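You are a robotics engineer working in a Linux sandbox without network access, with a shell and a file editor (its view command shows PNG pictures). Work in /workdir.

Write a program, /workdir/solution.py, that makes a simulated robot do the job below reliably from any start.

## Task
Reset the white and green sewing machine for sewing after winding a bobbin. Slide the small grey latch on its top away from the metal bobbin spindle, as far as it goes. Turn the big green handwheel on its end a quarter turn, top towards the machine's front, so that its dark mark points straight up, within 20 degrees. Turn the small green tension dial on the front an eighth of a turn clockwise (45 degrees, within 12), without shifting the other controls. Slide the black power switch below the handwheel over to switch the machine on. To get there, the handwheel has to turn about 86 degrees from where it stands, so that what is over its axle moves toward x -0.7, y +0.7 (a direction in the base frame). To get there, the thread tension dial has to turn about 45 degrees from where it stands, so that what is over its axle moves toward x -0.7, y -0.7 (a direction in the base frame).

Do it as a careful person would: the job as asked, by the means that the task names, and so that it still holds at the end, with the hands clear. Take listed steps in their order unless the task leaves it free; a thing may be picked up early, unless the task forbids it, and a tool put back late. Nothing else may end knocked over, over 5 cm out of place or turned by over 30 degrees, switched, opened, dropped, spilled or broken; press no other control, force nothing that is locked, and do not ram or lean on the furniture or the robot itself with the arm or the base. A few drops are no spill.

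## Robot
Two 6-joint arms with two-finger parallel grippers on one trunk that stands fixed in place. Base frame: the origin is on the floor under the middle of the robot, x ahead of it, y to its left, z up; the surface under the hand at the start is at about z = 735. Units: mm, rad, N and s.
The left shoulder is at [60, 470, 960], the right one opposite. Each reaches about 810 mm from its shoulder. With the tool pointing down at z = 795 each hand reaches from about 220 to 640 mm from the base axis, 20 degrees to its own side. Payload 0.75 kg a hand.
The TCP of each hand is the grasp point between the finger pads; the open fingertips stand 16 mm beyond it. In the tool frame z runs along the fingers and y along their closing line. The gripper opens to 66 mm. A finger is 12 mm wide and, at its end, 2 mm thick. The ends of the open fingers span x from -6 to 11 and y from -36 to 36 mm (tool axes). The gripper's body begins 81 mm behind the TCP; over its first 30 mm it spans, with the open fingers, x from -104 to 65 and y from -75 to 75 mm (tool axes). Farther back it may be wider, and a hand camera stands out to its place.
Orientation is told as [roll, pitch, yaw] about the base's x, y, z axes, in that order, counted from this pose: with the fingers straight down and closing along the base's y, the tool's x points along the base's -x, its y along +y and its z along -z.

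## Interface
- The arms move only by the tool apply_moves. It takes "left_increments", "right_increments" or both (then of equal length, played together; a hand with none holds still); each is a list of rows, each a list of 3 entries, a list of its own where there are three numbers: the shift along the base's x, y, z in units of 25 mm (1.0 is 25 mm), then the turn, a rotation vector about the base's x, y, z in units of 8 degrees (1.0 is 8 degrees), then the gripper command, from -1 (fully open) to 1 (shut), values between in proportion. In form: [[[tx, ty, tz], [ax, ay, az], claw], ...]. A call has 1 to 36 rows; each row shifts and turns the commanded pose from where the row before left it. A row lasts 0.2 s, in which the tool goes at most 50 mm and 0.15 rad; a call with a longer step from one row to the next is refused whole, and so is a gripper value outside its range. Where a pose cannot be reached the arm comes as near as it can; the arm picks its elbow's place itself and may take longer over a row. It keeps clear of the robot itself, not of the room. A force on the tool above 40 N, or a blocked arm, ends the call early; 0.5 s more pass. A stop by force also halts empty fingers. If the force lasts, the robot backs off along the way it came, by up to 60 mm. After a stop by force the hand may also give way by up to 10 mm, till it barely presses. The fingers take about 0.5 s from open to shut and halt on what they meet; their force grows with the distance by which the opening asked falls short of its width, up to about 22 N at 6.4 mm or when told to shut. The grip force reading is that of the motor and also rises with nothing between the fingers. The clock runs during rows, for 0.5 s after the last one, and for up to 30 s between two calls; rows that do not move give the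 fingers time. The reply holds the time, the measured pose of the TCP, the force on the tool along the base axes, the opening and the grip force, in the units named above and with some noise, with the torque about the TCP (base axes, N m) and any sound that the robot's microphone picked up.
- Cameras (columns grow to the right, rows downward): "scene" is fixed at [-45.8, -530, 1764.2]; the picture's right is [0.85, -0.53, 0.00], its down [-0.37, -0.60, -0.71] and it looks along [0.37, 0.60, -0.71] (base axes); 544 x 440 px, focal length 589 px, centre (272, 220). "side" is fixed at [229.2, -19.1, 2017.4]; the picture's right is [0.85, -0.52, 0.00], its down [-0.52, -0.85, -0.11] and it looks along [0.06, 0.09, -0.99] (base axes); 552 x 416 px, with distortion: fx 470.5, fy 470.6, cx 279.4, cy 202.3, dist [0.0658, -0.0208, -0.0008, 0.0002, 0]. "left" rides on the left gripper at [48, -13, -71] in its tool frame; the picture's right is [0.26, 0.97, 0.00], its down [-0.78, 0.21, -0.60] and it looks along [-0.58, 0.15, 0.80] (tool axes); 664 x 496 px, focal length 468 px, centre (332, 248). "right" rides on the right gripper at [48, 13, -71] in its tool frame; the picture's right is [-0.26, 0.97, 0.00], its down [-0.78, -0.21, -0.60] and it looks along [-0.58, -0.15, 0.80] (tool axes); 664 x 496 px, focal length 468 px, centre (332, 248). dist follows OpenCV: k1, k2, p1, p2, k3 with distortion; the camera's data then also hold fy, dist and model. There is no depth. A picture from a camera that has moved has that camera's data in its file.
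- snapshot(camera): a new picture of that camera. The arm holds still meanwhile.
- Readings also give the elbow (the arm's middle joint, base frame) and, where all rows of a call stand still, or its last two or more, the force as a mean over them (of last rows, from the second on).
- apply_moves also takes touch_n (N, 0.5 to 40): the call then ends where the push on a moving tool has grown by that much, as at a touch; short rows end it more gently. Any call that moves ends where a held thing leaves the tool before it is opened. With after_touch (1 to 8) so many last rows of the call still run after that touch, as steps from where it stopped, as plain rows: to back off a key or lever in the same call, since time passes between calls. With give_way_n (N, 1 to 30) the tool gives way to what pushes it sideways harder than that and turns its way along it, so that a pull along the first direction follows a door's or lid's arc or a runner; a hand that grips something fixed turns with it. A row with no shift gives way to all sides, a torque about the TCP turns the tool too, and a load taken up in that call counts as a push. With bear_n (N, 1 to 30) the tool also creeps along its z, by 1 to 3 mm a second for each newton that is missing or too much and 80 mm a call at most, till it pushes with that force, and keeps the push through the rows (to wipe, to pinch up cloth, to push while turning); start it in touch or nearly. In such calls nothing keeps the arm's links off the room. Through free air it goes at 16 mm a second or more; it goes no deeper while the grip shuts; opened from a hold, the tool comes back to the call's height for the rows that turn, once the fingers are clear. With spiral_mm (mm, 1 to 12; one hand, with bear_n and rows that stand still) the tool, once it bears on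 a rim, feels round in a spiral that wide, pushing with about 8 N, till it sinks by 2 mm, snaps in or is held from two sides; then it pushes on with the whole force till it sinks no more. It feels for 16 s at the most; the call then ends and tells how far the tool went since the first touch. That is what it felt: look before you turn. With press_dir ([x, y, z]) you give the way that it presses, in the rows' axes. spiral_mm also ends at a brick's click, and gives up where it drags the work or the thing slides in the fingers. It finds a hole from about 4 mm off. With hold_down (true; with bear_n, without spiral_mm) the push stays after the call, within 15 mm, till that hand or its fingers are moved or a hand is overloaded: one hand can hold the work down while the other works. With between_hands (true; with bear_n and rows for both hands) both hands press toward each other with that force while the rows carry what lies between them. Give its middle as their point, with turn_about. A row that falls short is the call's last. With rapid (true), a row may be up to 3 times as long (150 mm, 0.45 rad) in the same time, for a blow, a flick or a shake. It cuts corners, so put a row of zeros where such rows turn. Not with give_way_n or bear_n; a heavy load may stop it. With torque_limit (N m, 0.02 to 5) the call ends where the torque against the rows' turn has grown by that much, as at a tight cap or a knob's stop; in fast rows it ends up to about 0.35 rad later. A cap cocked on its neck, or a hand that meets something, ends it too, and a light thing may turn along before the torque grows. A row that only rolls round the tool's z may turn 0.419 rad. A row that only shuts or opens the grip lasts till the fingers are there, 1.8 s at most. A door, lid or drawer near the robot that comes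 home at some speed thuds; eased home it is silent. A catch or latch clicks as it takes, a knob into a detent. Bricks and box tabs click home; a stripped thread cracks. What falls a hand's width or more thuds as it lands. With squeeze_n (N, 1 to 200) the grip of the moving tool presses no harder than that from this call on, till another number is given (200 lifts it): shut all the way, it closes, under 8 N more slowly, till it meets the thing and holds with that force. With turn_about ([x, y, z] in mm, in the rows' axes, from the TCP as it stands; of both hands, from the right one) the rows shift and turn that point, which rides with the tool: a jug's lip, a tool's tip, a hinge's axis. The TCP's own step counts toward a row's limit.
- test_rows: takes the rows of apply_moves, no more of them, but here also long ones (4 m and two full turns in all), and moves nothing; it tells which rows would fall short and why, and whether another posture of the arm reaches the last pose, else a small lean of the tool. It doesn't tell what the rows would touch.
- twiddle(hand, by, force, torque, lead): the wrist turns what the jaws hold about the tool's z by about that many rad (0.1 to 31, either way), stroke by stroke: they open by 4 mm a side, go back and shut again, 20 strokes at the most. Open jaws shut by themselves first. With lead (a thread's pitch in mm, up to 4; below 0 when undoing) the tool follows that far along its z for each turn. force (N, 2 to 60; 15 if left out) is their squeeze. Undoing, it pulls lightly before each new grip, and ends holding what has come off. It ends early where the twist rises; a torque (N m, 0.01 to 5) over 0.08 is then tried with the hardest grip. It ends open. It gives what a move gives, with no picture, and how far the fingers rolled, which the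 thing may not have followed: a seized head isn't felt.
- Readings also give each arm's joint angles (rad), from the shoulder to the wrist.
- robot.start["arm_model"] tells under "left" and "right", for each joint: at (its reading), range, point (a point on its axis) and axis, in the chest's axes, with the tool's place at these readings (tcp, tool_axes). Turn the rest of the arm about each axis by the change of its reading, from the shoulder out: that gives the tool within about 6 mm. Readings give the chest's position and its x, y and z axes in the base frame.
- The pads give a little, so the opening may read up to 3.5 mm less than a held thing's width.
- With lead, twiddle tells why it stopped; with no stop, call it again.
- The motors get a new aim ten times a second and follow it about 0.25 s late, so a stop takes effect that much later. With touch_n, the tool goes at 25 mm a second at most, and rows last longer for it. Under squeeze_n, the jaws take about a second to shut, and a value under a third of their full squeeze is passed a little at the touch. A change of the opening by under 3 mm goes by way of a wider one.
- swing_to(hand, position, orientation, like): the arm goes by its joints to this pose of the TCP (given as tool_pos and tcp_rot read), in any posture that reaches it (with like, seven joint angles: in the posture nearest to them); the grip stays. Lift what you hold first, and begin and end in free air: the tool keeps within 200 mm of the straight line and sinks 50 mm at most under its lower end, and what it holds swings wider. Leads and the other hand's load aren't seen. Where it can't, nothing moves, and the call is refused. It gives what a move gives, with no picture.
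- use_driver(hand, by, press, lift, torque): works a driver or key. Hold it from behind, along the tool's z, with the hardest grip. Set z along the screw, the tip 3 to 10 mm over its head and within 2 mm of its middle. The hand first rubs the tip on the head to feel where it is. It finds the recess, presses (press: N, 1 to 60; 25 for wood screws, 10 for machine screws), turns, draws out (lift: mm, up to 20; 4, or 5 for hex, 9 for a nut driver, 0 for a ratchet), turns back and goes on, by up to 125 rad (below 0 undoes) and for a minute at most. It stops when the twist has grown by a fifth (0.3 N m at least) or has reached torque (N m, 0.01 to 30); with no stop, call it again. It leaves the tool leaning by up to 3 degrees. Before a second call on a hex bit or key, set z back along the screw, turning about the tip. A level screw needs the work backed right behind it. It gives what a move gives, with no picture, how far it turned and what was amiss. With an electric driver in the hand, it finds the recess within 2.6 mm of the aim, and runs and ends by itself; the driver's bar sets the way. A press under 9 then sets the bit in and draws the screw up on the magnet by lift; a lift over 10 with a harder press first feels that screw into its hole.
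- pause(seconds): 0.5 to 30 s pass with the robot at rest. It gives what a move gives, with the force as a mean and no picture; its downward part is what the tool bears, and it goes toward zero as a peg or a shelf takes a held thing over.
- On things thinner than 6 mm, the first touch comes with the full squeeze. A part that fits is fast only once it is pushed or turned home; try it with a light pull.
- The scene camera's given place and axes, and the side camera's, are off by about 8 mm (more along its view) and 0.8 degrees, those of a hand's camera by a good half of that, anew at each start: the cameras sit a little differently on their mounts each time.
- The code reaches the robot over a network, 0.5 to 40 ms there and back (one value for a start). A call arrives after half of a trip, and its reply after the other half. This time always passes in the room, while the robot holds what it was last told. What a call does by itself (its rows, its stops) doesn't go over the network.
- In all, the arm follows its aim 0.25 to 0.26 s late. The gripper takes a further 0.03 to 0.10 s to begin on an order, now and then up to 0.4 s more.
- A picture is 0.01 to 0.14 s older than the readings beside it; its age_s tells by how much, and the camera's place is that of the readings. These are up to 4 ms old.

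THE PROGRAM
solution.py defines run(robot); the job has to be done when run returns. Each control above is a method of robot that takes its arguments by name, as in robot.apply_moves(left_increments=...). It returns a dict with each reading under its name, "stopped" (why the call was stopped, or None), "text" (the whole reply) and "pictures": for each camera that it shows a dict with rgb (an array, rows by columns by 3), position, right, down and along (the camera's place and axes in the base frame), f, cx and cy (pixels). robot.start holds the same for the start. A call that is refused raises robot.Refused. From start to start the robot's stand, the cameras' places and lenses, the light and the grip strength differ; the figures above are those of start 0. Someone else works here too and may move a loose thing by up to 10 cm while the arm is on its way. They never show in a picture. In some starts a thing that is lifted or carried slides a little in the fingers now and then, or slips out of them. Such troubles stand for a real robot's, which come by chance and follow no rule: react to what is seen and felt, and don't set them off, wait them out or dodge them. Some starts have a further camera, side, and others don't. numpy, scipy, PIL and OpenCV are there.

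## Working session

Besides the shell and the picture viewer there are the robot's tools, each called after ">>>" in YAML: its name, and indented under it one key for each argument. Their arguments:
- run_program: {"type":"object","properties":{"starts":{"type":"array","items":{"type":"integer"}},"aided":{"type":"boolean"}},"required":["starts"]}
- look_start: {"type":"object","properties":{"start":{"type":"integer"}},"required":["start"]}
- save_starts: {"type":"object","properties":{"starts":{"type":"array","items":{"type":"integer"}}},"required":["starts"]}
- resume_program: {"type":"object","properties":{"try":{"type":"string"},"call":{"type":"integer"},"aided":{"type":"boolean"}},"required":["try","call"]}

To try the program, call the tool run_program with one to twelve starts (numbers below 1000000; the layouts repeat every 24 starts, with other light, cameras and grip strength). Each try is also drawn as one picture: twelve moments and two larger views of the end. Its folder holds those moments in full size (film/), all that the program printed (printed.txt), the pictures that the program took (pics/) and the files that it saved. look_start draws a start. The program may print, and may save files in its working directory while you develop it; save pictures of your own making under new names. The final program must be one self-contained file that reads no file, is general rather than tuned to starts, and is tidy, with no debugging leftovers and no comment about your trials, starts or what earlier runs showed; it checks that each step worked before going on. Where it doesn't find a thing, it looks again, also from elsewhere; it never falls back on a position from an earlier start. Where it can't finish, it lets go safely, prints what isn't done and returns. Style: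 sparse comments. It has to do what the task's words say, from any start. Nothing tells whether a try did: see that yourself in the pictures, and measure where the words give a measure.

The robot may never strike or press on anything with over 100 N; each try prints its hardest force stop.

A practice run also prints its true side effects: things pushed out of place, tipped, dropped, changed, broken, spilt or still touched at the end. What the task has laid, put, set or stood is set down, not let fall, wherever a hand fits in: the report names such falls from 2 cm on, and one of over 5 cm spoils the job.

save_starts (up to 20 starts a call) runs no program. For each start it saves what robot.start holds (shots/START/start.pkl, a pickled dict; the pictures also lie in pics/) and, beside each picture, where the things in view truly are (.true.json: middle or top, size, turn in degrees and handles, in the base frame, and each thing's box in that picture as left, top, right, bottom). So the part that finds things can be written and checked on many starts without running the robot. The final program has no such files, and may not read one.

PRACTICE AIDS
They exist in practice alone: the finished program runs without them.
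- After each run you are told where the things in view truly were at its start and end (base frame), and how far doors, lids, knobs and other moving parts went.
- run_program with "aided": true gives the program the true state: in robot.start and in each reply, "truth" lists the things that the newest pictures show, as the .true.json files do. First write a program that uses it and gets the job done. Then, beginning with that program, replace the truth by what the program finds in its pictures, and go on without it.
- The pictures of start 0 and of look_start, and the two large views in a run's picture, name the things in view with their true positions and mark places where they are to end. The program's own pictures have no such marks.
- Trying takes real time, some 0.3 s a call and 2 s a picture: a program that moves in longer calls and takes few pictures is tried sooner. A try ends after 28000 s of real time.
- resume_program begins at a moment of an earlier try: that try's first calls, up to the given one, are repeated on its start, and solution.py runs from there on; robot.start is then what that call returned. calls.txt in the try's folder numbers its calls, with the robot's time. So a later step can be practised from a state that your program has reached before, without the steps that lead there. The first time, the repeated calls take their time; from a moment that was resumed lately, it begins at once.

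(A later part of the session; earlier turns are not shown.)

View /workdir/pics/z1.png

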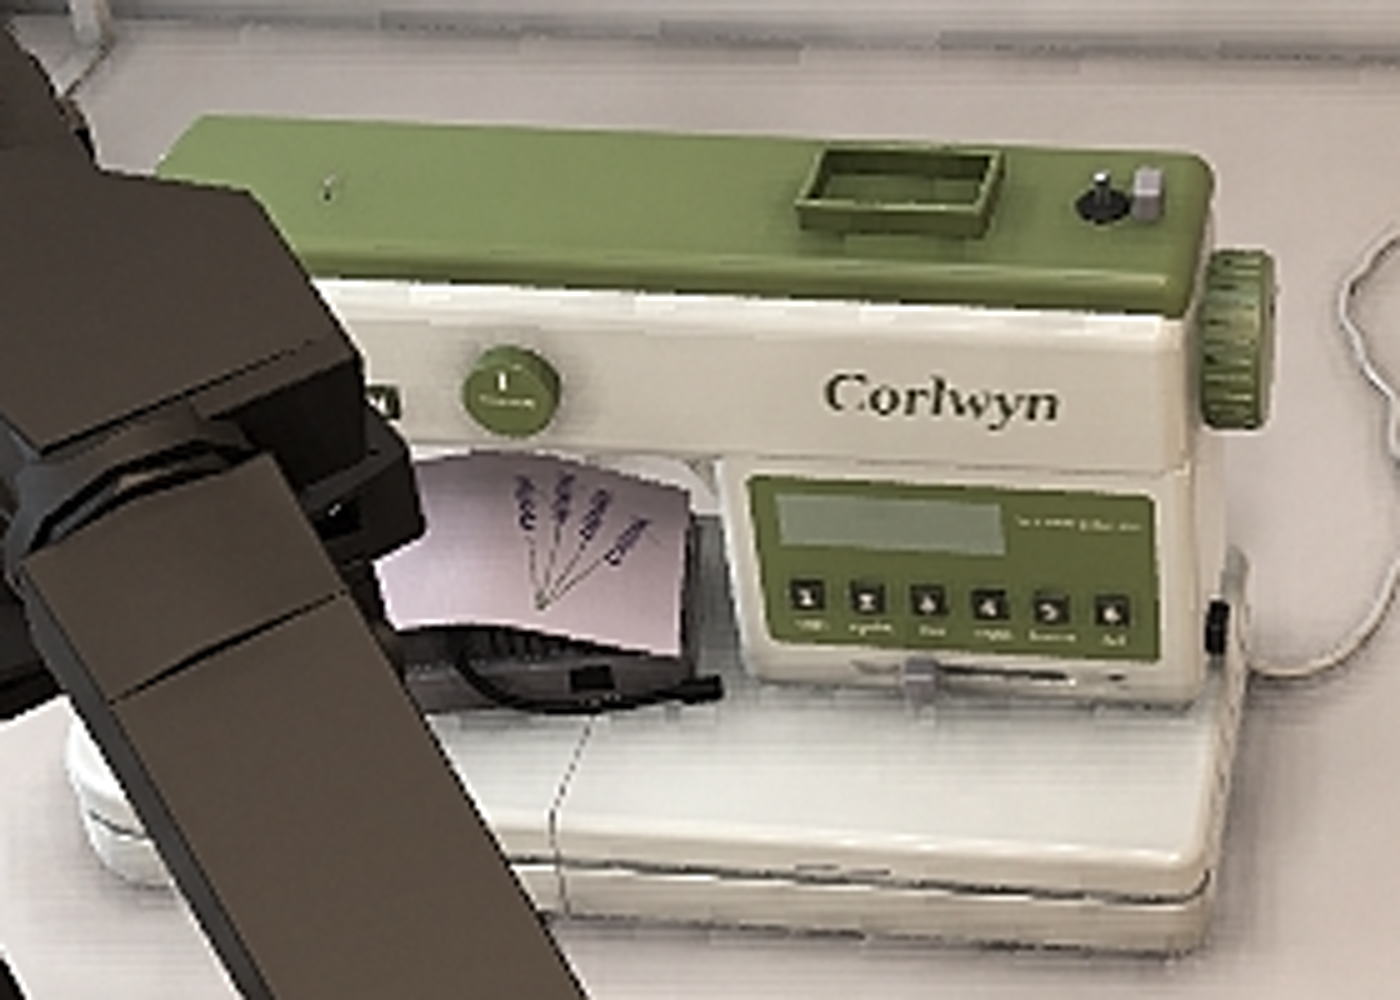

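View /workdir/pics/z2.png

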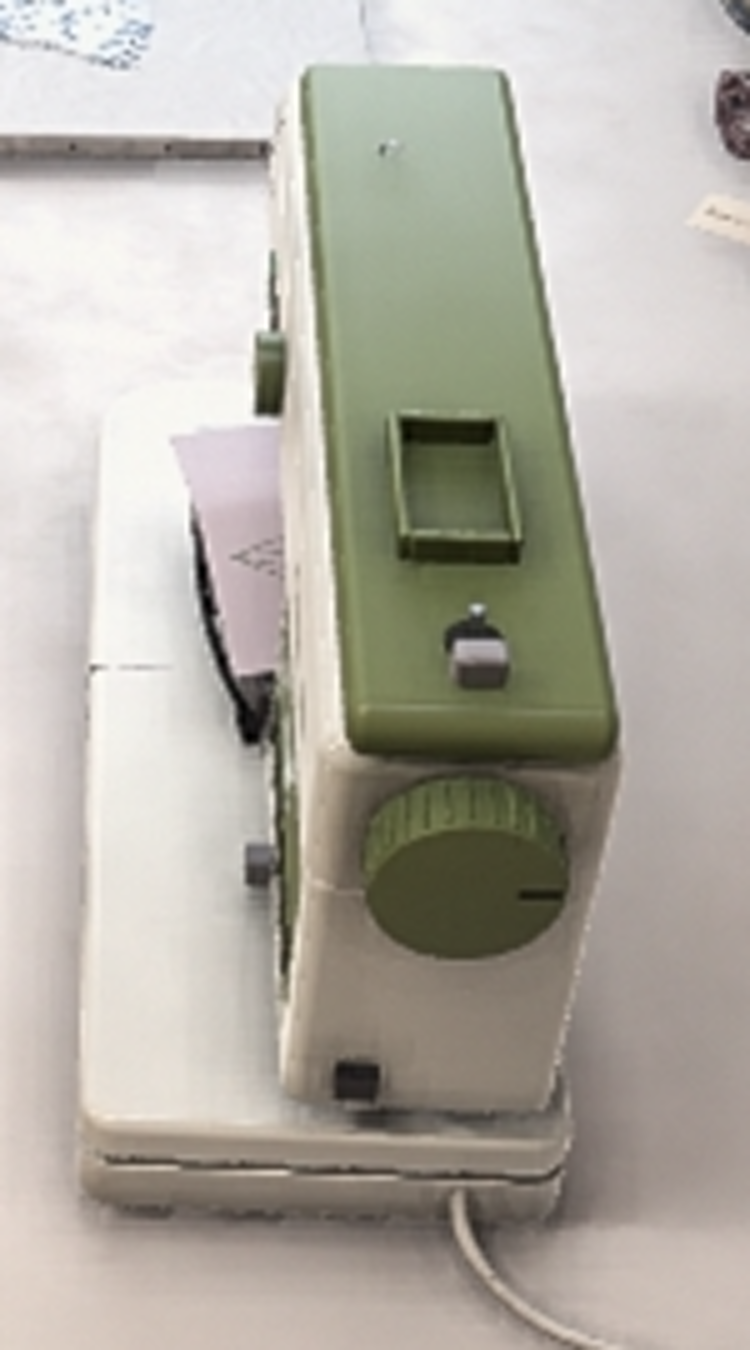

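View /workdir/pics/m1.png

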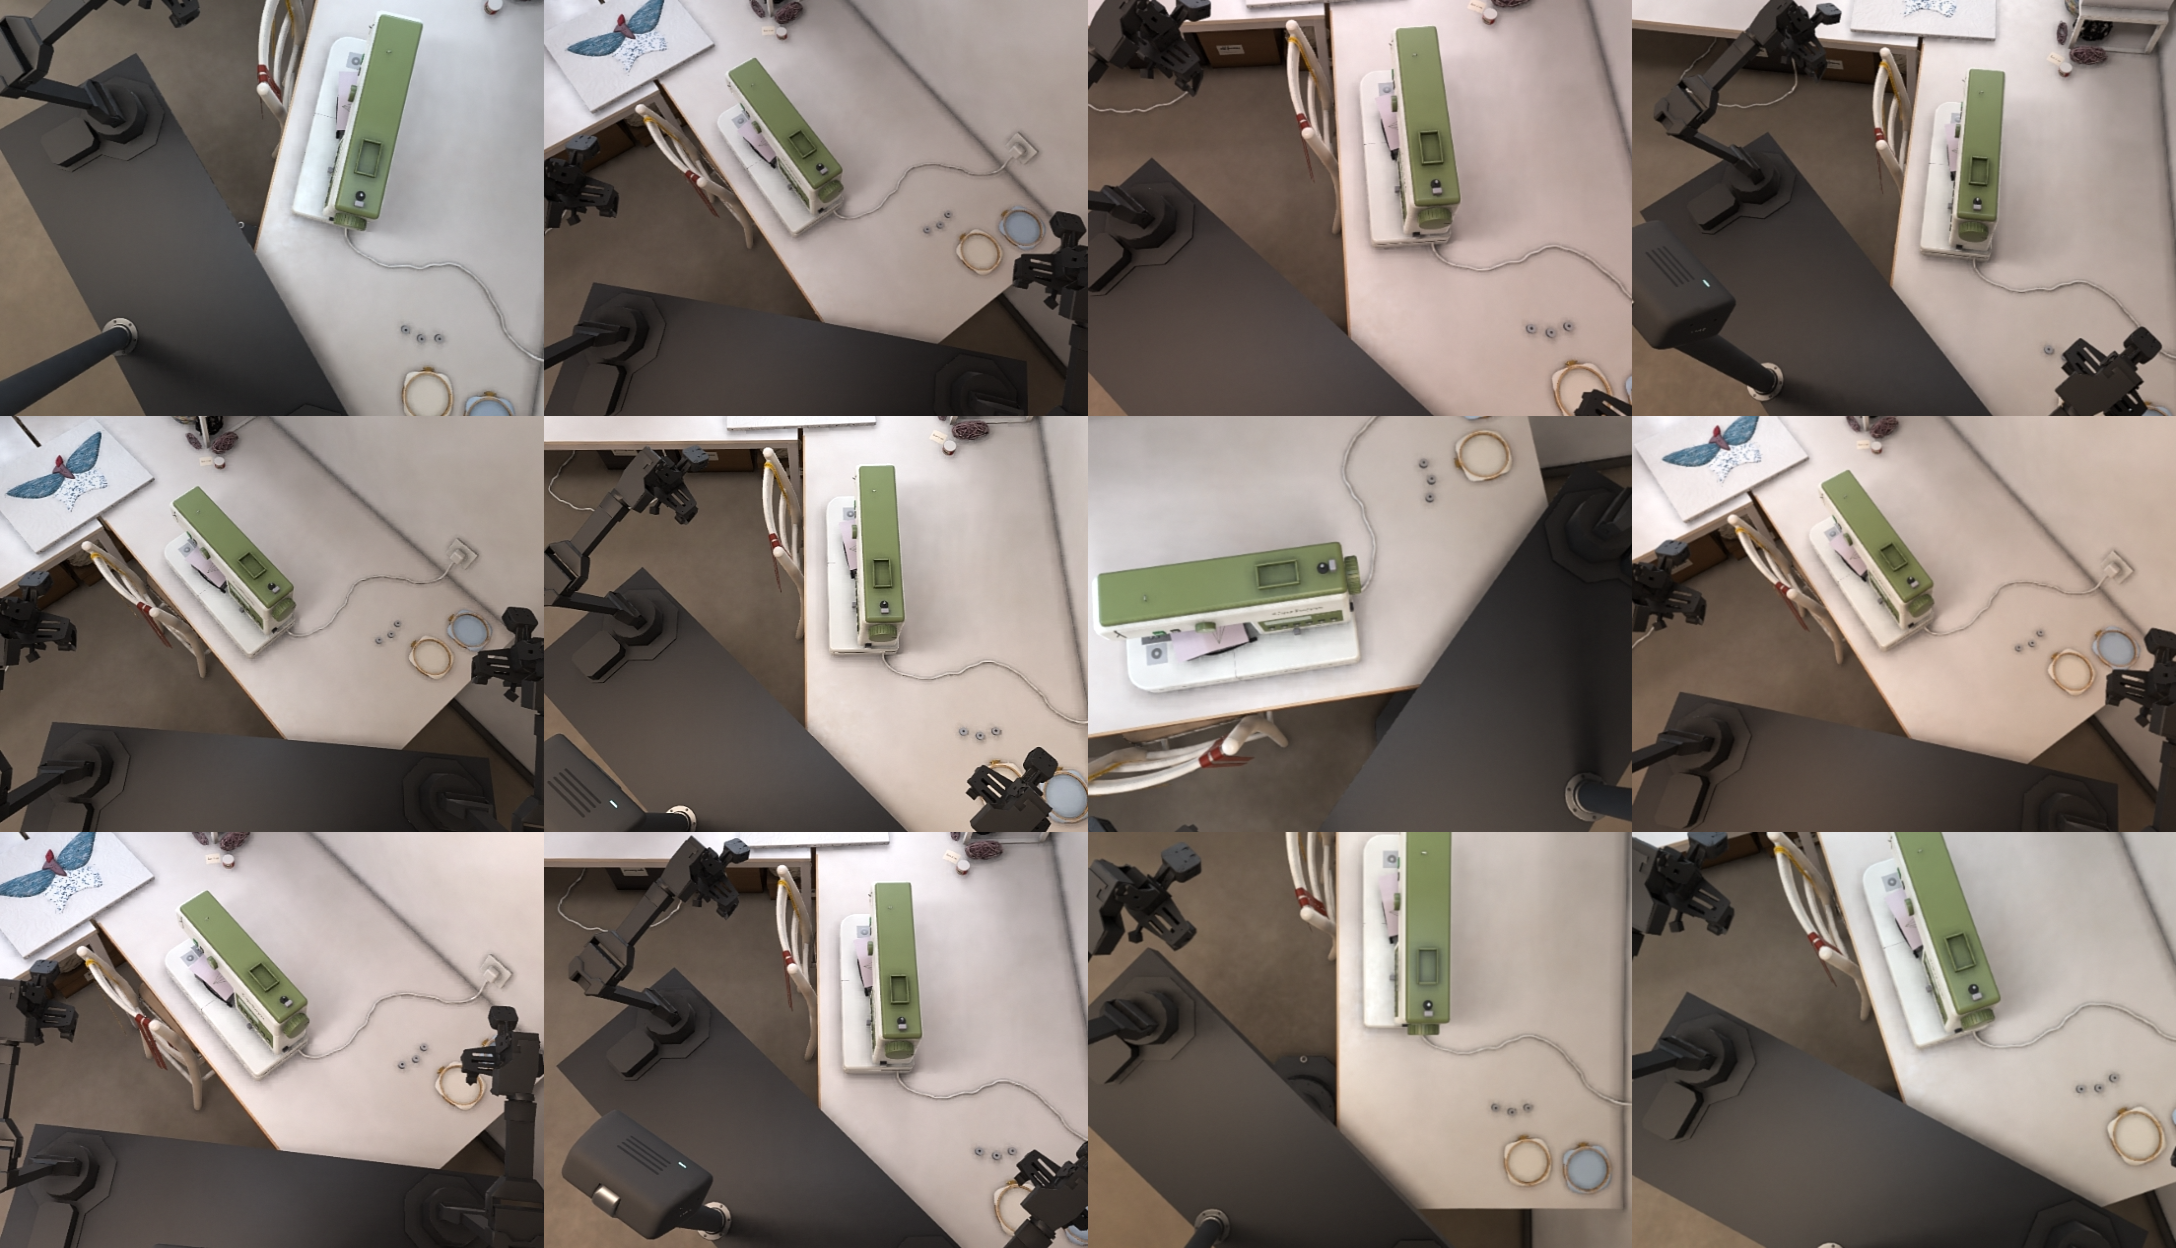

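```bash
mkdir -p /workdir/dev; cd /workdir; cat > dev/base0.py <<'E'
import numpy as np, pickle, time
from scipy.spatial.transform import Rotation as Rot
np.set_printoptions(precision=1, suppress=True, linewidth=160)
R0=np.diag([-1.,1,-1])
def frame(yaw,pitch,roll=0):
    y,p=np.radians([yaw,pitch])
    z=np.array([np.cos(p)*np.cos(y),np.cos(p)*np.sin(y),-np.sin(p)])
    x=np.array([-np.sin(p)*np.cos(y),-np.sin(p)*np.sin(y),-np.cos(p)])
    return np.c_[x,np.cross(z,x),z]@Rot.from_euler('z',roll,degrees=True).as_matrix()
LOG=[]
class Arm:
    def __init__(s,robot,side):
        s.robot,s.side=robot,side; s.r=robot.start
        s.p,s.R=s.read(); s.g=-1.
    def read(s):
        return np.array(s.r[s.side+'_tool_pos']),Rot.from_euler('xyz',s.r[s.side+'_tcp_rot']).as_matrix()@R0
    def move(s,p=None,R=None,g=None,step=30,astep=0.12,hold=0,tag='',**kw):
        p=s.p if p is None else np.array(p,float); R=s.R if R is None else R
        if g is not None: s.g=g
        d=p-s.p; w=Rot.from_matrix(R@s.R.T).as_rotvec()
        n=int(max(1,np.ceil(np.linalg.norm(d)/step),np.ceil(np.linalg.norm(w)/astep)))
        rows=[[list(d/n/25),list(np.degrees(w)/n/8),s.g]]*n+[[[0,0,0],[0,0,0],s.g]]*hold
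        for i in range(0,len(rows),36):
            s.r=s.robot.apply_moves(**{s.side+'_increments':rows[i:i+36]},**kw)
            if s.r['stopped']: print('STOP',s.r['stopped']); break
        s.p,s.R=p,R
        s.show(tag)
        return s.r
    def show(s,tag=''):
        q,Q=s.read()
        print(tag,s.side,'t',s.r['time'],'cmd',s.p,'err',q-s.p,'rot',np.degrees(Rot.from_matrix(Q@s.R.T).as_rotvec()),'F',s.r[s.side+'_wrist_force'],'M',s.r[s.side+'_moment'],'gap',s.r[s.side+'_finger_gap'],'q',np.degrees(s.r[s.side+'_joint angles']),list(s.r.get('pictures',{})))
    def snap(s,tag='',cam=None):
        r=s.robot.snapshot(camera=cam or s.side)
        LOG.append((tag,s.side,r)); pickle.dump(LOG,open('log.pkl','wb'))
        return r
def truth(r): return {t['name']:t for t in r['truth']} if isinstance(r['truth'],list) else r['truth']
U=np.array([1,1,0])/2**.5; N=np.array([-1,1,0])/2**.5; Z=np.array([0,0,1.])
E
cat dev/base0.py > solution.py; cat >> solution.py <<'E'
def run(robot):
    print(type(robot.start['truth']), str(robot.start['truth'])[:300])
    T=truth(robot.start)
    L=np.array(T['bobbin winder latch']['centre'])
    P=lambda u,n,z:L+u*U+n*N+z*Z
    a=Arm(robot,'right'); b=Arm(robot,'left')
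    r=a.snap('open'); print({k:v for k,v in r.items() if k not in('pictures','truth')})
    r=a.move(g=1,hold=3); print(r['text'], r.keys()); a.snap('shut')
    a.move(P(-200,0,100),frame(48,60),g=-1); a.snap('r1')
    a.move(P(-160,0,0),frame(48,50)); a.snap('r2')
    a.move(P(-140,0,-70),frame(48,30)); a.snap('r3')
    a.move(P(-100,0,-70),frame(45,0)); a.snap('r4')
    a.move(P(-100,26,-190),frame(45,20)); a.snap('r5')
    a.move(P(-140,0,0),frame(45,20)); 
    a.move(P(-60,0,50),frame(45,40)); a.snap('r6')
    a.move(P(-60,0,60),frame(45,40,85)); a.snap('r7')
    a.move(P(-60,0,60),frame(45,40,165)); a.snap('r8')
    a.move(P(-130,0,0),frame(45,10,165)); a.snap('r9')
    b.move(P(254,220,100),frame(-35,60)); b.snap('l1')
    b.move(P(254,160,20),frame(-35,45)); b.snap('l2')
    b.move(P(254,130,-30),frame(-40,30)); b.snap('l3')
    b.snap('side','side');b.snap('scene','scene')
E
```

```text
(no output)
```

>>> run_program:
  starts: [0]
  aided: true

```text
start 0: the program ran to its end; ended at 25 s after 30 calls; force stops 0; side effects: none; picture: runs/004_start0/film.png
truly, at the start (base frame, mm): bobbin winder latch middle [430.0, -30.0, 1027.0], slid to 7.0 (shut 0.0, open 7.0); handwheel middle [405.0, -54.0, 957.0], turned to 273.7 degrees (shut 0.0, open 360.0); thread tension dial middle [565.0, 194.0, 961.0], turned to -0.0 degrees (shut -120.0, open 120.0); sewing machine power switch middle [394.0, -29.0, 821.0], slid to -0.0 (shut 0.0, open 10.0); speed slider middle [456.0, 83.0, 814.0], slid to 0.0 (shut 0.0, open 58.0); embroidery hoop middle [377.0, -541.0, 739.0], turned 55.0 degrees; bobbin middle [441.0, -415.0, 741.0], turned -45.0 degrees; bobbin middle [417.0, -375.0, 741.0], turned -45.0 degrees
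truly, at the end (base frame, mm): bobbin winder latch middle [430.0, -30.0, 1027.0], slid to 7.0 (shut 0.0, open 7.0); handwheel middle [405.0, -54.0, 957.0], turned to 273.7 degrees (shut 0.0, open 360.0); thread tension dial middle [565.0, 194.0, 961.0], turned to -0.0 degrees (shut -120.0, open 120.0); sewing machine power switch middle [394.0, -29.0, 821.0], slid to -0.0 (shut 0.0, open 10.0); speed slider middle [456.0, 83.0, 814.0], slid to 0.0 (shut 0.0, open 58.0); needle up-down key middle [612.0, 232.0, 948.0], slid to -0.0 (shut 0.0, open 2.0); start key middle [633.0, 253.0, 948.0], slid to -0.0 (shut 0.0, open 2.0); bobbin winder shaft middle [443.0, -16.0, 1023.0], turned to -0.0 degrees (shut 0.0, open 360.0); lilac sample middle [606.0, 191.0, 852.0]; sewing machine middle [560.0, 150.0, 884.0], turned -135.0 degrees; foot pedal middle [602.0, 185.0, 830.0], turned -123.0 degrees; leather strap middle [437.0, 369.0, 671.0]; leather strap middle [447.0, 393.0, 665.0]
truly, parts that move: bobbin winder latch slides from 0 (shut) to 7 (open) mm: 7 at the start, 7 to 7 on the way, 7 at the end; handwheel turns from 0 (shut) to 360 (open) degrees: 273.7 at the start, 273.7 to 273.7 on the way, 273.7 at the end; thread tension dial turns from -120 (shut) to 120 (open) degrees: -0 at the start, -0 to -0 on the way, -0 at the end; sewing machine power switch slides from 0 (shut) to 10 (open) mm: -0 at the start, -0 to -0 on the way, -0 at the end; speed slider slides from 0 (shut) to 58 (open) mm: 0 at the start, 0 to 0 on the way, 0 at the end; bobbin winder shaft turns from 0 (shut) to 360 (open) degrees: -0 at the start, -0 to -0 on the way, -0 at the end; needle up-down key slides from 0 (shut) to 2 (open) mm: -0 at the start, -0 to -0 on the way, -0 at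 the end; start key slides from 0 (shut) to 2 (open) mm: -0 at the start, -0 to -0 on the way, -0 at the end
, 'right_elbow', "right joints allow a turn about the tool's z of", 'chest position', 'chest axes', 'truth', 'pictures'])
 right t 4.5 cmd [ 288.6 -171.4 1127. ] err [-2.1 -2.  -1.9] rot [-0.1  0.3 -0.4] F [-5.0, -8.4, -6.3] M [-0.25, 0.28, -0.05] gap 65.8 q [ 54.3 -15.6   0.   99.1  -3.4  67.    7.2] []
 right t 5.8 cmd [ 316.9 -143.1 1027. ] err [-2.6 -0.1  2.6] rot [ 0.2 -0.1  0.4] F [-0.1, 0.4, 6.0] M [-0.22, 0.24, -0.04] gap 65.8 q [ 53.8 -11.7   0.  117.9  -6.2  33.9   9.2] []
 right t 6.8 cmd [ 331. -129.  957.] err [-5.2 -6.  31.2] rot [-5.6  5.3 -0.6] F [-1.0, 2.0, 4.2] M [-0.19, 0.07, -0.16] gap 65.8 q [ 53.9  -8.7   0.  129.9 -37.5   8.4  41.3] []
 right t 7.8 cmd [ 359.3 -100.7  957. ] err [-32.2 -32.6  30.5] rot [-26.1  24.5   2.5] F [-1.1, 2.0, 3.8] M [-0.25, 0.02, -0.28] gap 65.8 q [ 54.   -8.3   0.  130.8 -56.4   6.4  59.7] []
 right t 9.5 cmd [340.9 -82.3 837. ] err [-35.4 -36.7  26.5] rot [-25.5  25.6   2.8] F [-5.6, -10.7, 1.8] M [0.31, -0.1, 0.12] gap 65.8 q [ 57.2   9.8   0.  126.3 -24.2  11.2  32.2] []
 right t 11.5 cmd [ 331. -129. 1027.] err [-35.4 -32.3  13.8] rot [-26.8  26.6   2.9] F [0.6, 1.0, -8.0] M [0.22, -0.22, -0.02] gap 65.8 q [ 54.1 -13.6   0.  114.3  -3.8  47.2   8.3] []
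 right t 12.8 cmd [ 387.6  -72.4 1077. ] err [-37.9 -31.3  22.9] rot [-25.   26.3   2.9] F [-9.7, -11.9, -8.7] M [0.07, -0.19, -0.03] gap 65.8 q [51.4 12.8  0.  66.7  0.7 86.7  4.2] []
 right t 16.0 cmd [ 387.6  -72.4 1087. ] err [-31.  -29.5  13.9] rot [14.1 17.9 28.3] F [13.3, 8.5, 2.9] M [-0.12, 0.11, 0.33] gap 65.8 q [34.2  0.7  0.  98.4 55.5 56.8 34.2] []
 right t 18.9 cmd [ 387.6  -72.4 1087. ] err [-28.9 -31.   17.7] rot [ 26.  -21.1   6.3] F [10.1, 10.1, -2.9] M [0.29, -0.24, 0.09] gap 65.8 q [ 49.9  -9.6   0.  127.1 173.7  21.1  -8. ] []
 right t 19.7 cmd [ 338.1 -121.9 1027. ] err [20.7 18.3 77.6] rot [ 3.8 -1.   6.7] F [11.2, 9.4, -3.3] M [0.28, -0.27, 0.05] gap 65.8 q [ 49.9  -9.7   0.  127.2 174.2  21.1  -8.1] []
 left t 21.9 cmd [ 454.   305.2 1127. ] err [-3.3  3.8 -2.6] rot [0.3 0.7 0.6] F [-11.6, 5.3, -8.0] M [0.22, 0.22, 0.02] gap 66.2 q [ 18.8  -5.6   0.   89.    8.2  68.5 -16.8] []
 left t 23.3 cmd [ 496.5  262.7 1047. ] err [-1.   2.8  2.4] rot [-0.1  0.  -0.1] F [2.2, 0.8, 6.6] M [0.14, 0.18, -0.06] gap 66.2 q [ 21.   -1.5   0.  105.2  18.2  33.6 -25.4] []
 left t 24.5 cmd [517.7 241.5 997. ] err [-2.2 -1.2  3.6] rot [ 0.3 -0.4 -0.6] F [0.3, -0.6, 4.3] M [-0.13, 0.05, -0.29] gap 66.2 q [ 19.9   5.2   0.  115.6  87.5  17.6 -98.5] []
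```

```bash
cd /workdir; ls runs/004_start0 runs/004_start0/pics; head -c 4500 runs/004_start0/printed.txt; cat runs/004_start0/calls.txt | head -40
```

```text
runs/004_start0:
calls.txt
film
film.png
log.pkl
pics
printed.txt
solution.py

runs/004_start0/pics:
000_left.json
000_left.png
000_right.json
000_right.png
000_scene.json
000_scene.png
000_side.json
000_side.png
001_right.json
001_right.png
003_right.json
003_right.png
005_right.json
005_right.png
008_right.json
008_right.png
010_right.json
010_right.png
012_right.json
012_right.png
014_right.json
014_right.png
018_right.json
018_right.png
020_right.json
020_right.png
023_right.json
023_right.png
025_right.json
025_right.png
027_left.json
027_left.png
029_left.json
029_left.png
032_left.json
032_left.png
033_side.json
033_side.png
034_scene.json
034_scene.png
<class 'list'> [{'name': 'bobbin winder latch', 'centre': [430.0, -30.0, 1027.0], 'handles': [[430.0, -30.0, 1031.0]], 'moves': 'slides', 'axis': [0.71, 0.71, 0.0], 'now': 7.0, 'shut_open': [0.0, 7.0]}, {'name': 'handwheel', 'centre': [405.0, -54.0, 957.0], 'handles': [[404.0, -56.0, 957.0]], 'moves': 'turns', 'ax
{'stopped': None, 'text': 'taken', 'taken': ''}
 right t 1.7 cmd [ 300.8 -470.1 1158.6] err [0.  0.3 0. ] rot [ 0.1 -0.  -0. ] F [0.9, 0.5, 0.8] M [-0.08, 0.09, -0.01] gap 0.2 q [  0.  -19.2   0.   90.7   0.  108.9   0.2] []
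time: 1.7
left_tool_pos: [300.2, 470.1, 1158.4]
left_tcp_rot: [0.002, 0.005, 0.002]
left_wrist_force: [1.3, -0.2, 0.8]
left_mean force: [0.63, 0.03, 1.01]
left_moment: [-0.08, 0.04, -0.04]
left_finger_gap: 66.2
left_grip_force: 0.1
left_joint angles: [0.0, -0.337, 0.0, 1.585, -0.002, 1.901, 0.002]
left_elbow: [17.5, 471.7, 1263.7]
right_tool_pos: [300.8, -469.8, 1158.6]
right_tcp_rot: [0.0, 0.005, -0.004]
right_wrist_force: [0.9, 0.5, 0.8]
right_mean force: [0.69, 0.01, 0.96]
right_moment: [-0.08, 0.09, -0.01]
right_finger_gap: 0.2
right_grip_force: 15.5
right_joint angles: [0.0, -0.335, 0.0, 1.583, 0.0, 1.901, 0.003]
right_elbow: [19.1, -470.2, 1262.4]
right joints allow a turn about the tool's z of: [2.967, -2.967]
chest position: [0.1, -0.1, 959.9]
chest axes: [[1.0, 0.0, 0.0], [0.0, 1.0, 0.0], [0.0, 0.0, 1.0]] dict_keys(['stopped', 'text', 'time', 'left_tool_pos', 'left_tcp_rot', 'left_wrist_force', 'left_mean force', 'left_moment', 'left_finger_gap', 'left_grip_force', 'left_joint angles', 'left_elbow', 'right_tool_pos', 'right_tcp_rot', 'right_wrist_force', 'right_mean force', 'right_moment', 'right_finger_gap', 'right_grip_force', 'right_joint angles', 'right_elbow', "right joints allow a turn about the tool's z of", 'chest position', 'chest axes', 'truth', 'pictures'])
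 right t 4.5 cmd [ 288.6 -171.4 1127. ] err [-2.1 -2.  -1.9] rot [-0.1  0.3 -0.4] F [-5.0, -8.4, -6.3] M [-0.25, 0.28, -0.05] gap 65.8 q [ 54.3 -15.6   0.   99.1  -3.4  67.    7.2] []
 right t 5.8 cmd [ 316.9 -143.1 1027. ] err [-2.6 -0.1  2.6] rot [ 0.2 -0.1  0.4] F [-0.1, 0.4, 6.0] M [-0.22, 0.24, -0.04] gap 65.8 q [ 53.8 -11.7   0.  117.9  -6.2  33.9   9.2] []
 right t 6.8 cmd [ 331. -129.  957.] err [-5.2 -6.  31.2] rot [-5.6  5.3 -0.6] F [-1.0, 2.0, 4.2] M [-0.19, 0.07, -0.16] gap 65.8 q [ 53.9  -8.7   0.  129.9 -37.5   8.4  41.3] []
 right t 7.8 cmd [ 359.3 -100.7  957. ] err [-32.2 -32.6  30.5] rot [-26.1  24.5   2.5] F [-1.1, 2.0, 3.8] M [-0.25, 0.02, -0.28] gap 65.8 q [ 54.   -8.3   0.  130.8 -56.4   6.4  59.7] []
 right t 9.5 cmd [340.9 -82.3 837. ] err [-35.4 -36.7  26.5] rot [-25.5  25.6   2.8] F [-5.6, -10.7, 1.8] M [0.31, -0.1, 0.12] gap 65.8 q [ 57.2   9.8   0.  126.3 -24.2  11.2  32.2] []
 right t 11.5 cmd [ 331. -129. 1027.] err [-35.4 -32.3  13.8] rot [-26.8  26.6   2.9] F [0.6, 1.0, -8.0] M [0.22, -0.22, -0.02] gap 65.8 q [ 54.1 -13.6   0.  114.3  -3.8  47.2   8.3] []
 right t 12.8 cmd [ 387.6  -72.4 1077. ] err [-37.9 -31.3  22.9] rot [-25.   26.3   2.9] F [-9.7, -11.9, -8.7] M [0.07, -0.19, -0.03] gap 65.8 q [51.4 12.8  0.  66.7  0.7 86.7  4.2] []
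 right t 16.0 cmd [ 387.6  -72.4 1087. ] err [-31.  -29.5  13.9] rot [14.1 17.9 28.3] F [13.3, 8.5, 2.9] M [-0.12, 0.11, 0.33] gap 65.8 q [34.2  0.7  0.  98.4 55.5 56.8 34.2] []
 right t 18.9 cmd [ 387.6  -72.4 1087. ] err [-28.9 -31.   17.7] rot [ 26.  -21.1   6.3] F [10.1, 10.1, -2.9] M [0.29, -0.24, 0.09] gap 65.8 q [ 49.9  -9.6   0.  127.1 173.7  21.1  -8. ] []
 right t 19.7 cmd [ 338.1 -121.9 1027. ] err [20.7 18.3 77.6] rot [ 3.8 -1.   6.7] F [11.2, 9.4, -3.3] M [0.28, -0.27, 0.05] gap 65.8 q [ 49.9  -9.7   0.  127.2 174.2  21.1  -8.1] []
 left t 21.9 cmd [ 454.   305.2 1127. ] err [-3.3  3.8 -2.6] rot [0.3 0.7 0.6] F [-11.6, 5.3, -8.0] M [0.22, 0.22, 0.02] gap 66.2 q [ 18.8  -5.6   0.   89.    8.2  68.5 -16.8] []
 left t 23.3 cmd [ 496.5  262.7 1047. ] err [-1.   2.8  2.4] rot [-0.1  0.  -0.1] F [2.2, 0.8, 6.6] M [0.14, 0.18, -0.06] gap 66.2 q [ 21.   -1.5   0.  105.2  18.2  33.6 -25.4] []
 left t 24.5 cmd [517.7 241.5 997. ] err [-2.2 -1.2  3.6] rot [ 0.3 -0.4 -0.6] F [0.3, -0.6, 4.3] M [-0.13, 0.05, -0.29] gap 66.2 q [ 19.9   5.2   0.  115.6  87.5  17.6 -98.5] []
1 0.1 s snapshot
2 1.7 s apply_moves
3 1.7 s snapshot
4 4.5 s apply_moves
5 4.5 s snapshot
6 5.8 s apply_moves
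7 5.8 s snapshot
8 6.8 s apply_moves
9 6.8 s snapshot
10 7.8 s apply_moves
11 7.8 s snapshot
12 9.5 s apply_moves
13 9.5 s snapshot
14 11.5 s apply_moves
15 12.8 s apply_moves
16 12.8 s snapshot
17 16.0 s apply_moves
18 16.0 s snapshot
19 18.9 s apply_moves
20 19.0 s snapshot
21 19.7 s apply_moves
22 19.8 s snapshot
23 21.9 s apply_moves
24 21.9 s snapshot
25 23.3 s apply_moves
26 23.3 s snapshot
27 24.5 s apply_moves
28 24.5 s snapshot
29 24.6 s snapshot
30 24.6 s snapshot
```

View /workdir/runs/004_start0/film.png

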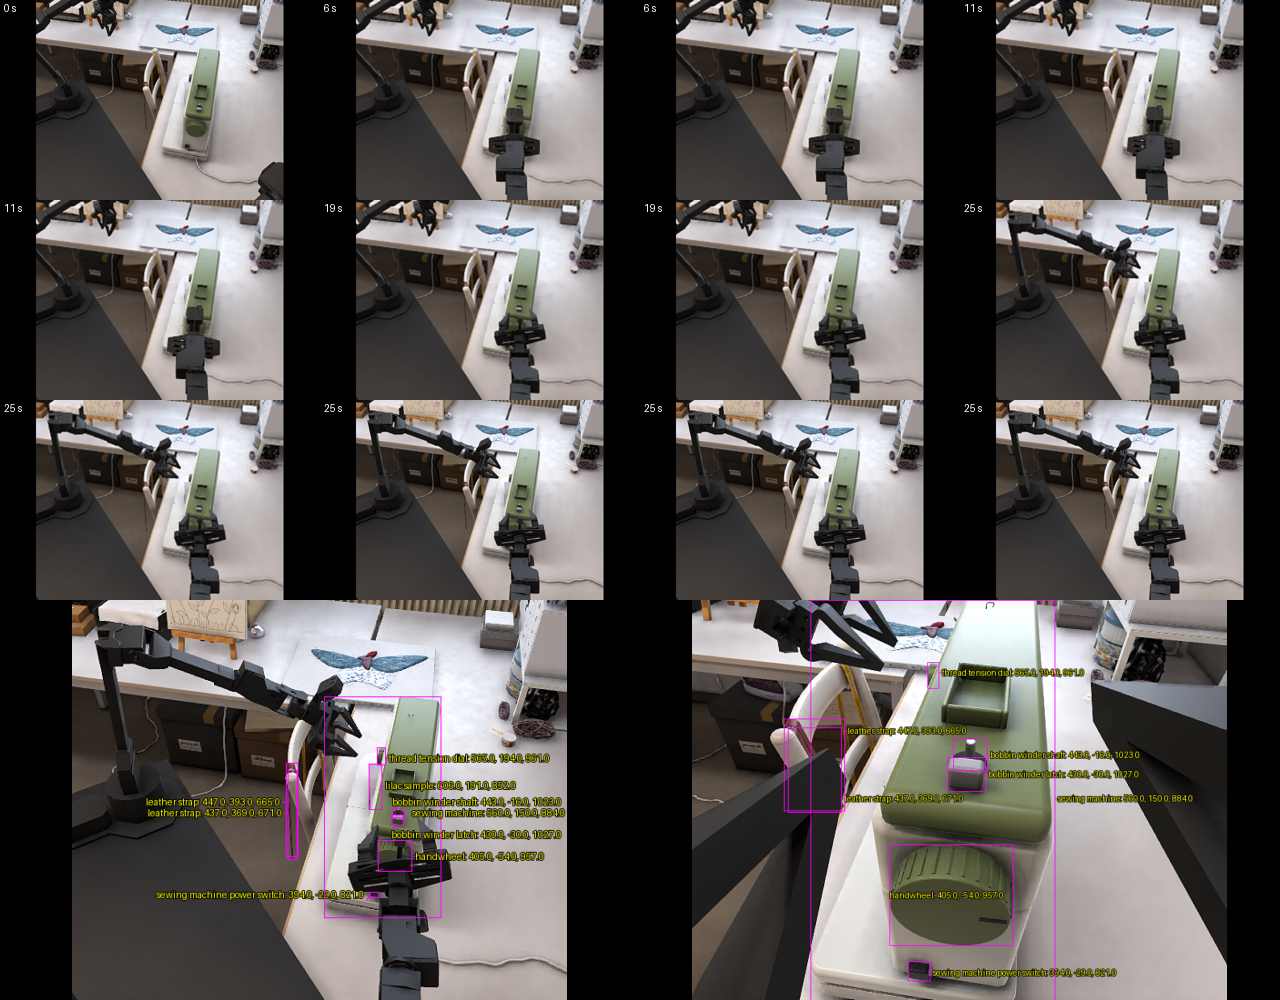

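```bash
cd /workdir; cat > dev/mont.py <<'E'
import cv2,numpy as np,sys
def mont(files,out,cols=3,w=None):
    ims=[cv2.imread(f) if isinstance(f,str) else f for f in files]
    w=w or ims[0].shape[1]; h=int(ims[0].shape[0]*w/ims[0].shape[1])
    ims=[cv2.resize(i,(w,h),interpolation=cv2.INTER_AREA) for i in ims]
    for i,f in zip(ims,files):
        if isinstance(f,str): cv2.putText(i,f.split('/')[-1][:-4],(5,15),0,0.5,(0,255,255),1)
    while len(ims)%cols: ims.append(np.zeros_like(ims[0]))
    cv2.imwrite(out,np.vstack([np.hstack(ims[i:i+cols]) for i in range(0,len(ims),cols)]))
if __name__=='__main__': mont(sys.argv[4:],sys.argv[1],int(sys.argv[2]),int(sys.argv[3]))
E
P=runs/004_start0/pics; python3 dev/mont.py pics/a.png 3 600 $P/003_right.png $P/005_right.png $P/008_right.png $P/014_right.png $P/020_right.png $P/025_right.png $P/027_left.png $P/029_left.png $P/032_left.png
```

```text
(no output)
```

View /workdir/pics/a.png

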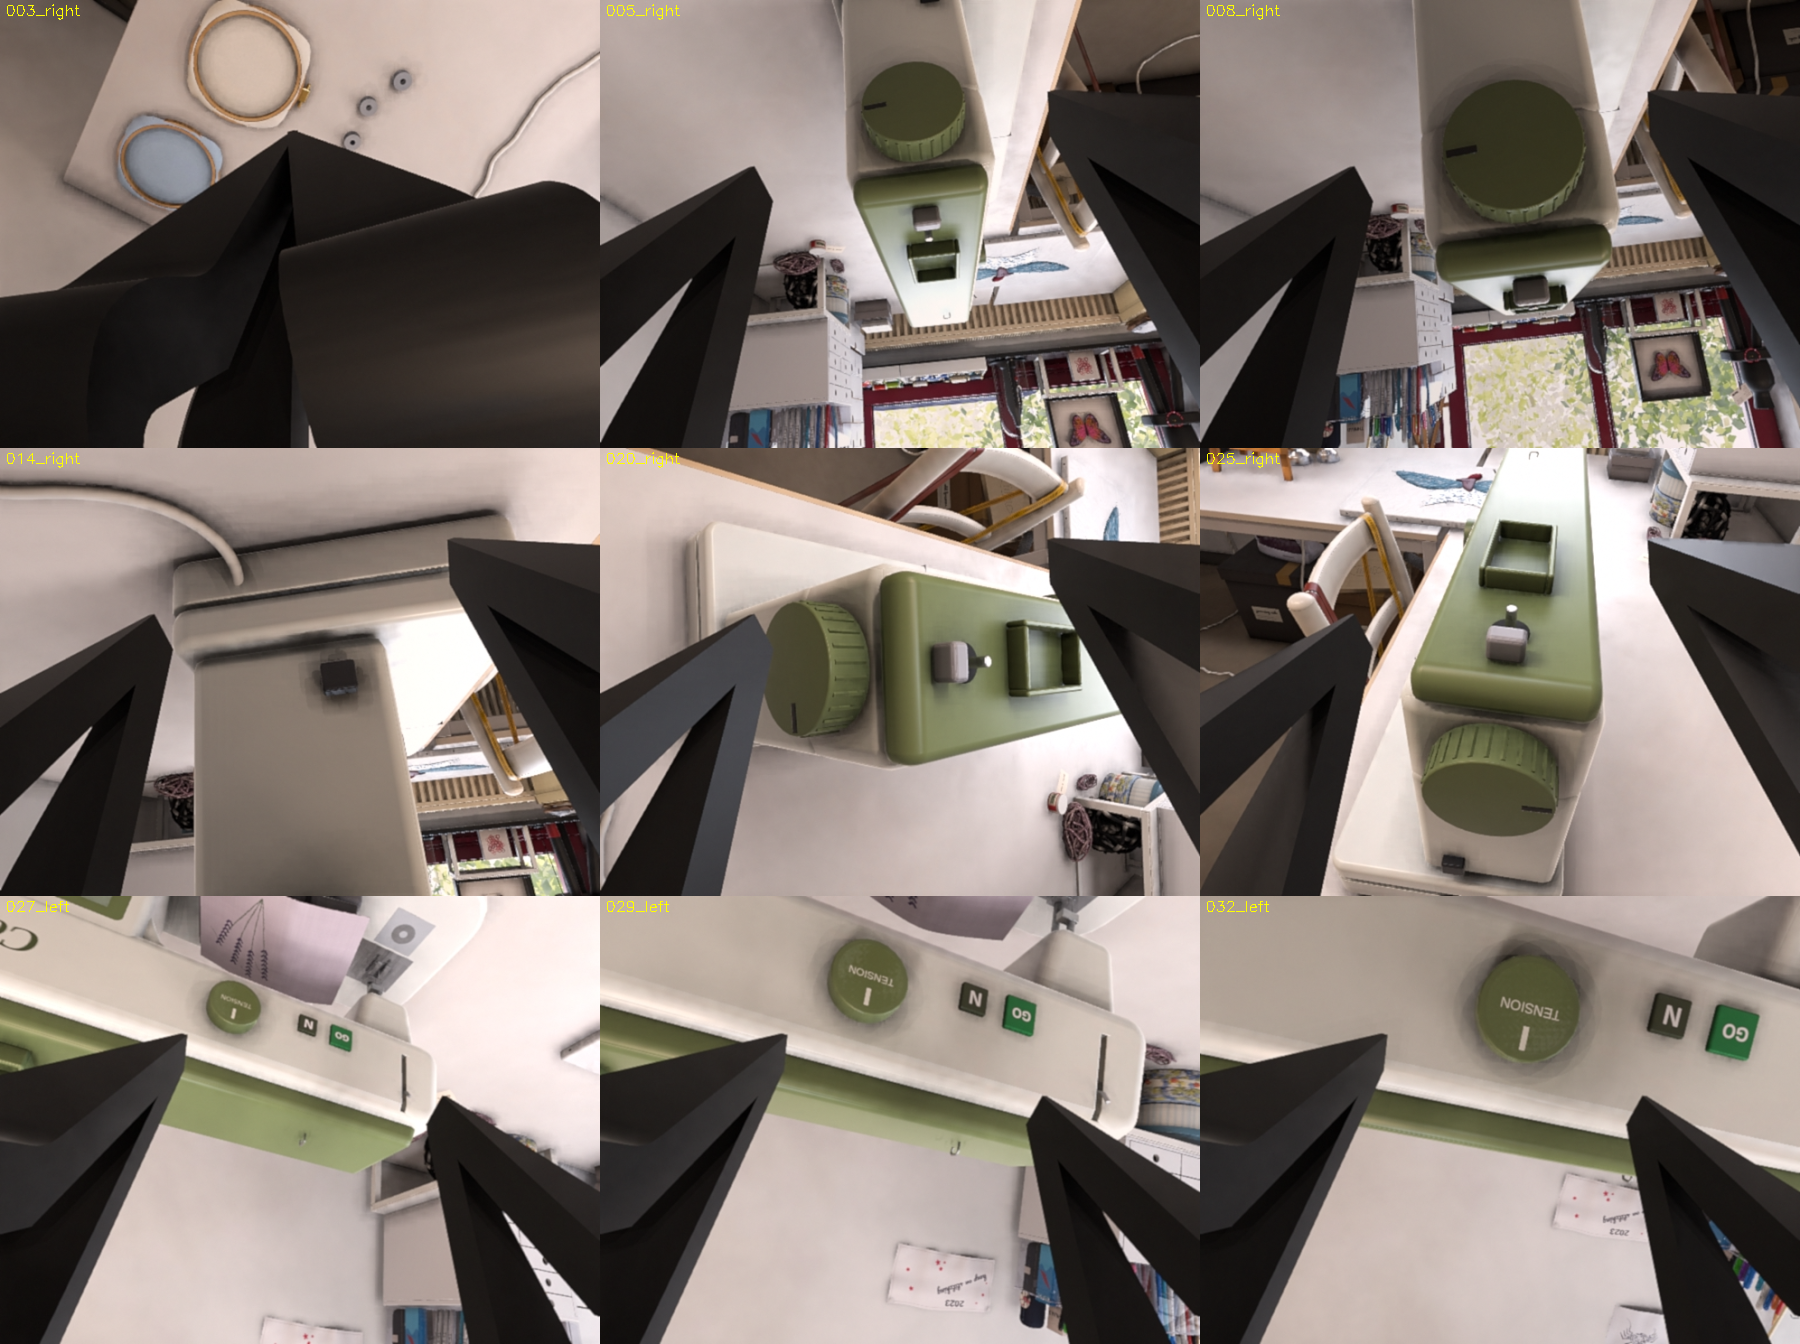

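```bash
cd /workdir; cat > dev/t1.py <<'E'
import pickle,numpy as np,cv2,sys,json,glob
sys.path.insert(0,'dev'); from mont import mont
LOG=pickle.load(open('runs/004_start0/log.pkl','rb'))
seen={}
for tag,side,r in LOG:
    for t in r['truth']: seen[t['name']]=t
for n in ['sewing machine','bobbin winder shaft','needle up-down key','start key','leather strap','foot pedal']: print(seen[n])
out=[]
for tag,side,r in LOG:
    if tag not in('r1','r7','r9','l2','r5','r2'): continue
    p=r['pictures'][side]; im=cv2.cvtColor(p['rgb'],cv2.COLOR_RGB2BGR).copy()
    R=np.array([p['right'],p['down'],p['along']])
    for t in seen.values():
        if 'moves' not in t: continue
        c=R@(np.array(t['centre'])-p['position'])
        if c[2]>10: cv2.circle(im,(int(p['cx']+p['f']*c[0]/c[2]),int(p['cy']+p['f']*c[1]/c[2])),3,(0,0,255),-1)
    out.append(im)
mont(out,'pics/a.png',3,664)
names=set()
for f in glob.glob('shots/*/pics/*.true.json'):
    for t in json.load(open(f))['things']: names.add(t['name'])
print(names)
E
python3 dev/t1.py
```

```text
{'name': 'sewing machine', 'centre': [560.0, 150.0, 884.0], 'size': [500.0, 200.0, 298.0], 'yaw': -135.0, 'tilt': 0, 'foot_top_z': [735.0, 1033.0]}
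{'name': 'bobbin winder shaft', 'centre': [443.0, -16.0, 1023.0], 'moves': 'turns', 'axis': [0.0, 0.0, 1.0], 'pivot': [443.0, -16.0, 1021.0], 'now': -0.0, 'shut_open': [0.0, 360.0]}
{'name': 'needle up-down key', 'centre': [612.0, 232.0, 948.0], 'handles': [[610.0, 234.0, 948.0]], 'moves': 'slides', 'axis': [0.71, -0.71, 0.0], 'now': -0.0, 'shut_open': [0.0, 2.0]}
{'name': 'start key', 'centre': [633.0, 253.0, 948.0], 'handles': [[631.0, 255.0, 948.0]], 'moves': 'slides', 'axis': [0.71, -0.71, 0.0], 'now': -0.0, 'shut_open': [0.0, 2.0]}
{'name': 'leather strap', 'centre': [447.0, 393.0, 665.0], 'corners': [[485.0, 377.0, 632.0], [436.0, 418.0, 455.0], [422.0, 395.0, 820.0], [475.0, 356.0, 533.0]], 'top_z': 840.0}
{'name': 'foot pedal', 'centre': [602.0, 185.0, 830.0], 'size': [157.0, 108.0, 70.0], 'yaw': -123.0, 'tilt': 0, 'foot_top_z': [795.0, 865.0]}
{'handwheel', 'start key', 'thread tension dial', 'speed slider', 'bobbin winder latch', 'sewing machine power switch', 'needle up-down key', 'bobbin', 'embroidery hoop'}
```

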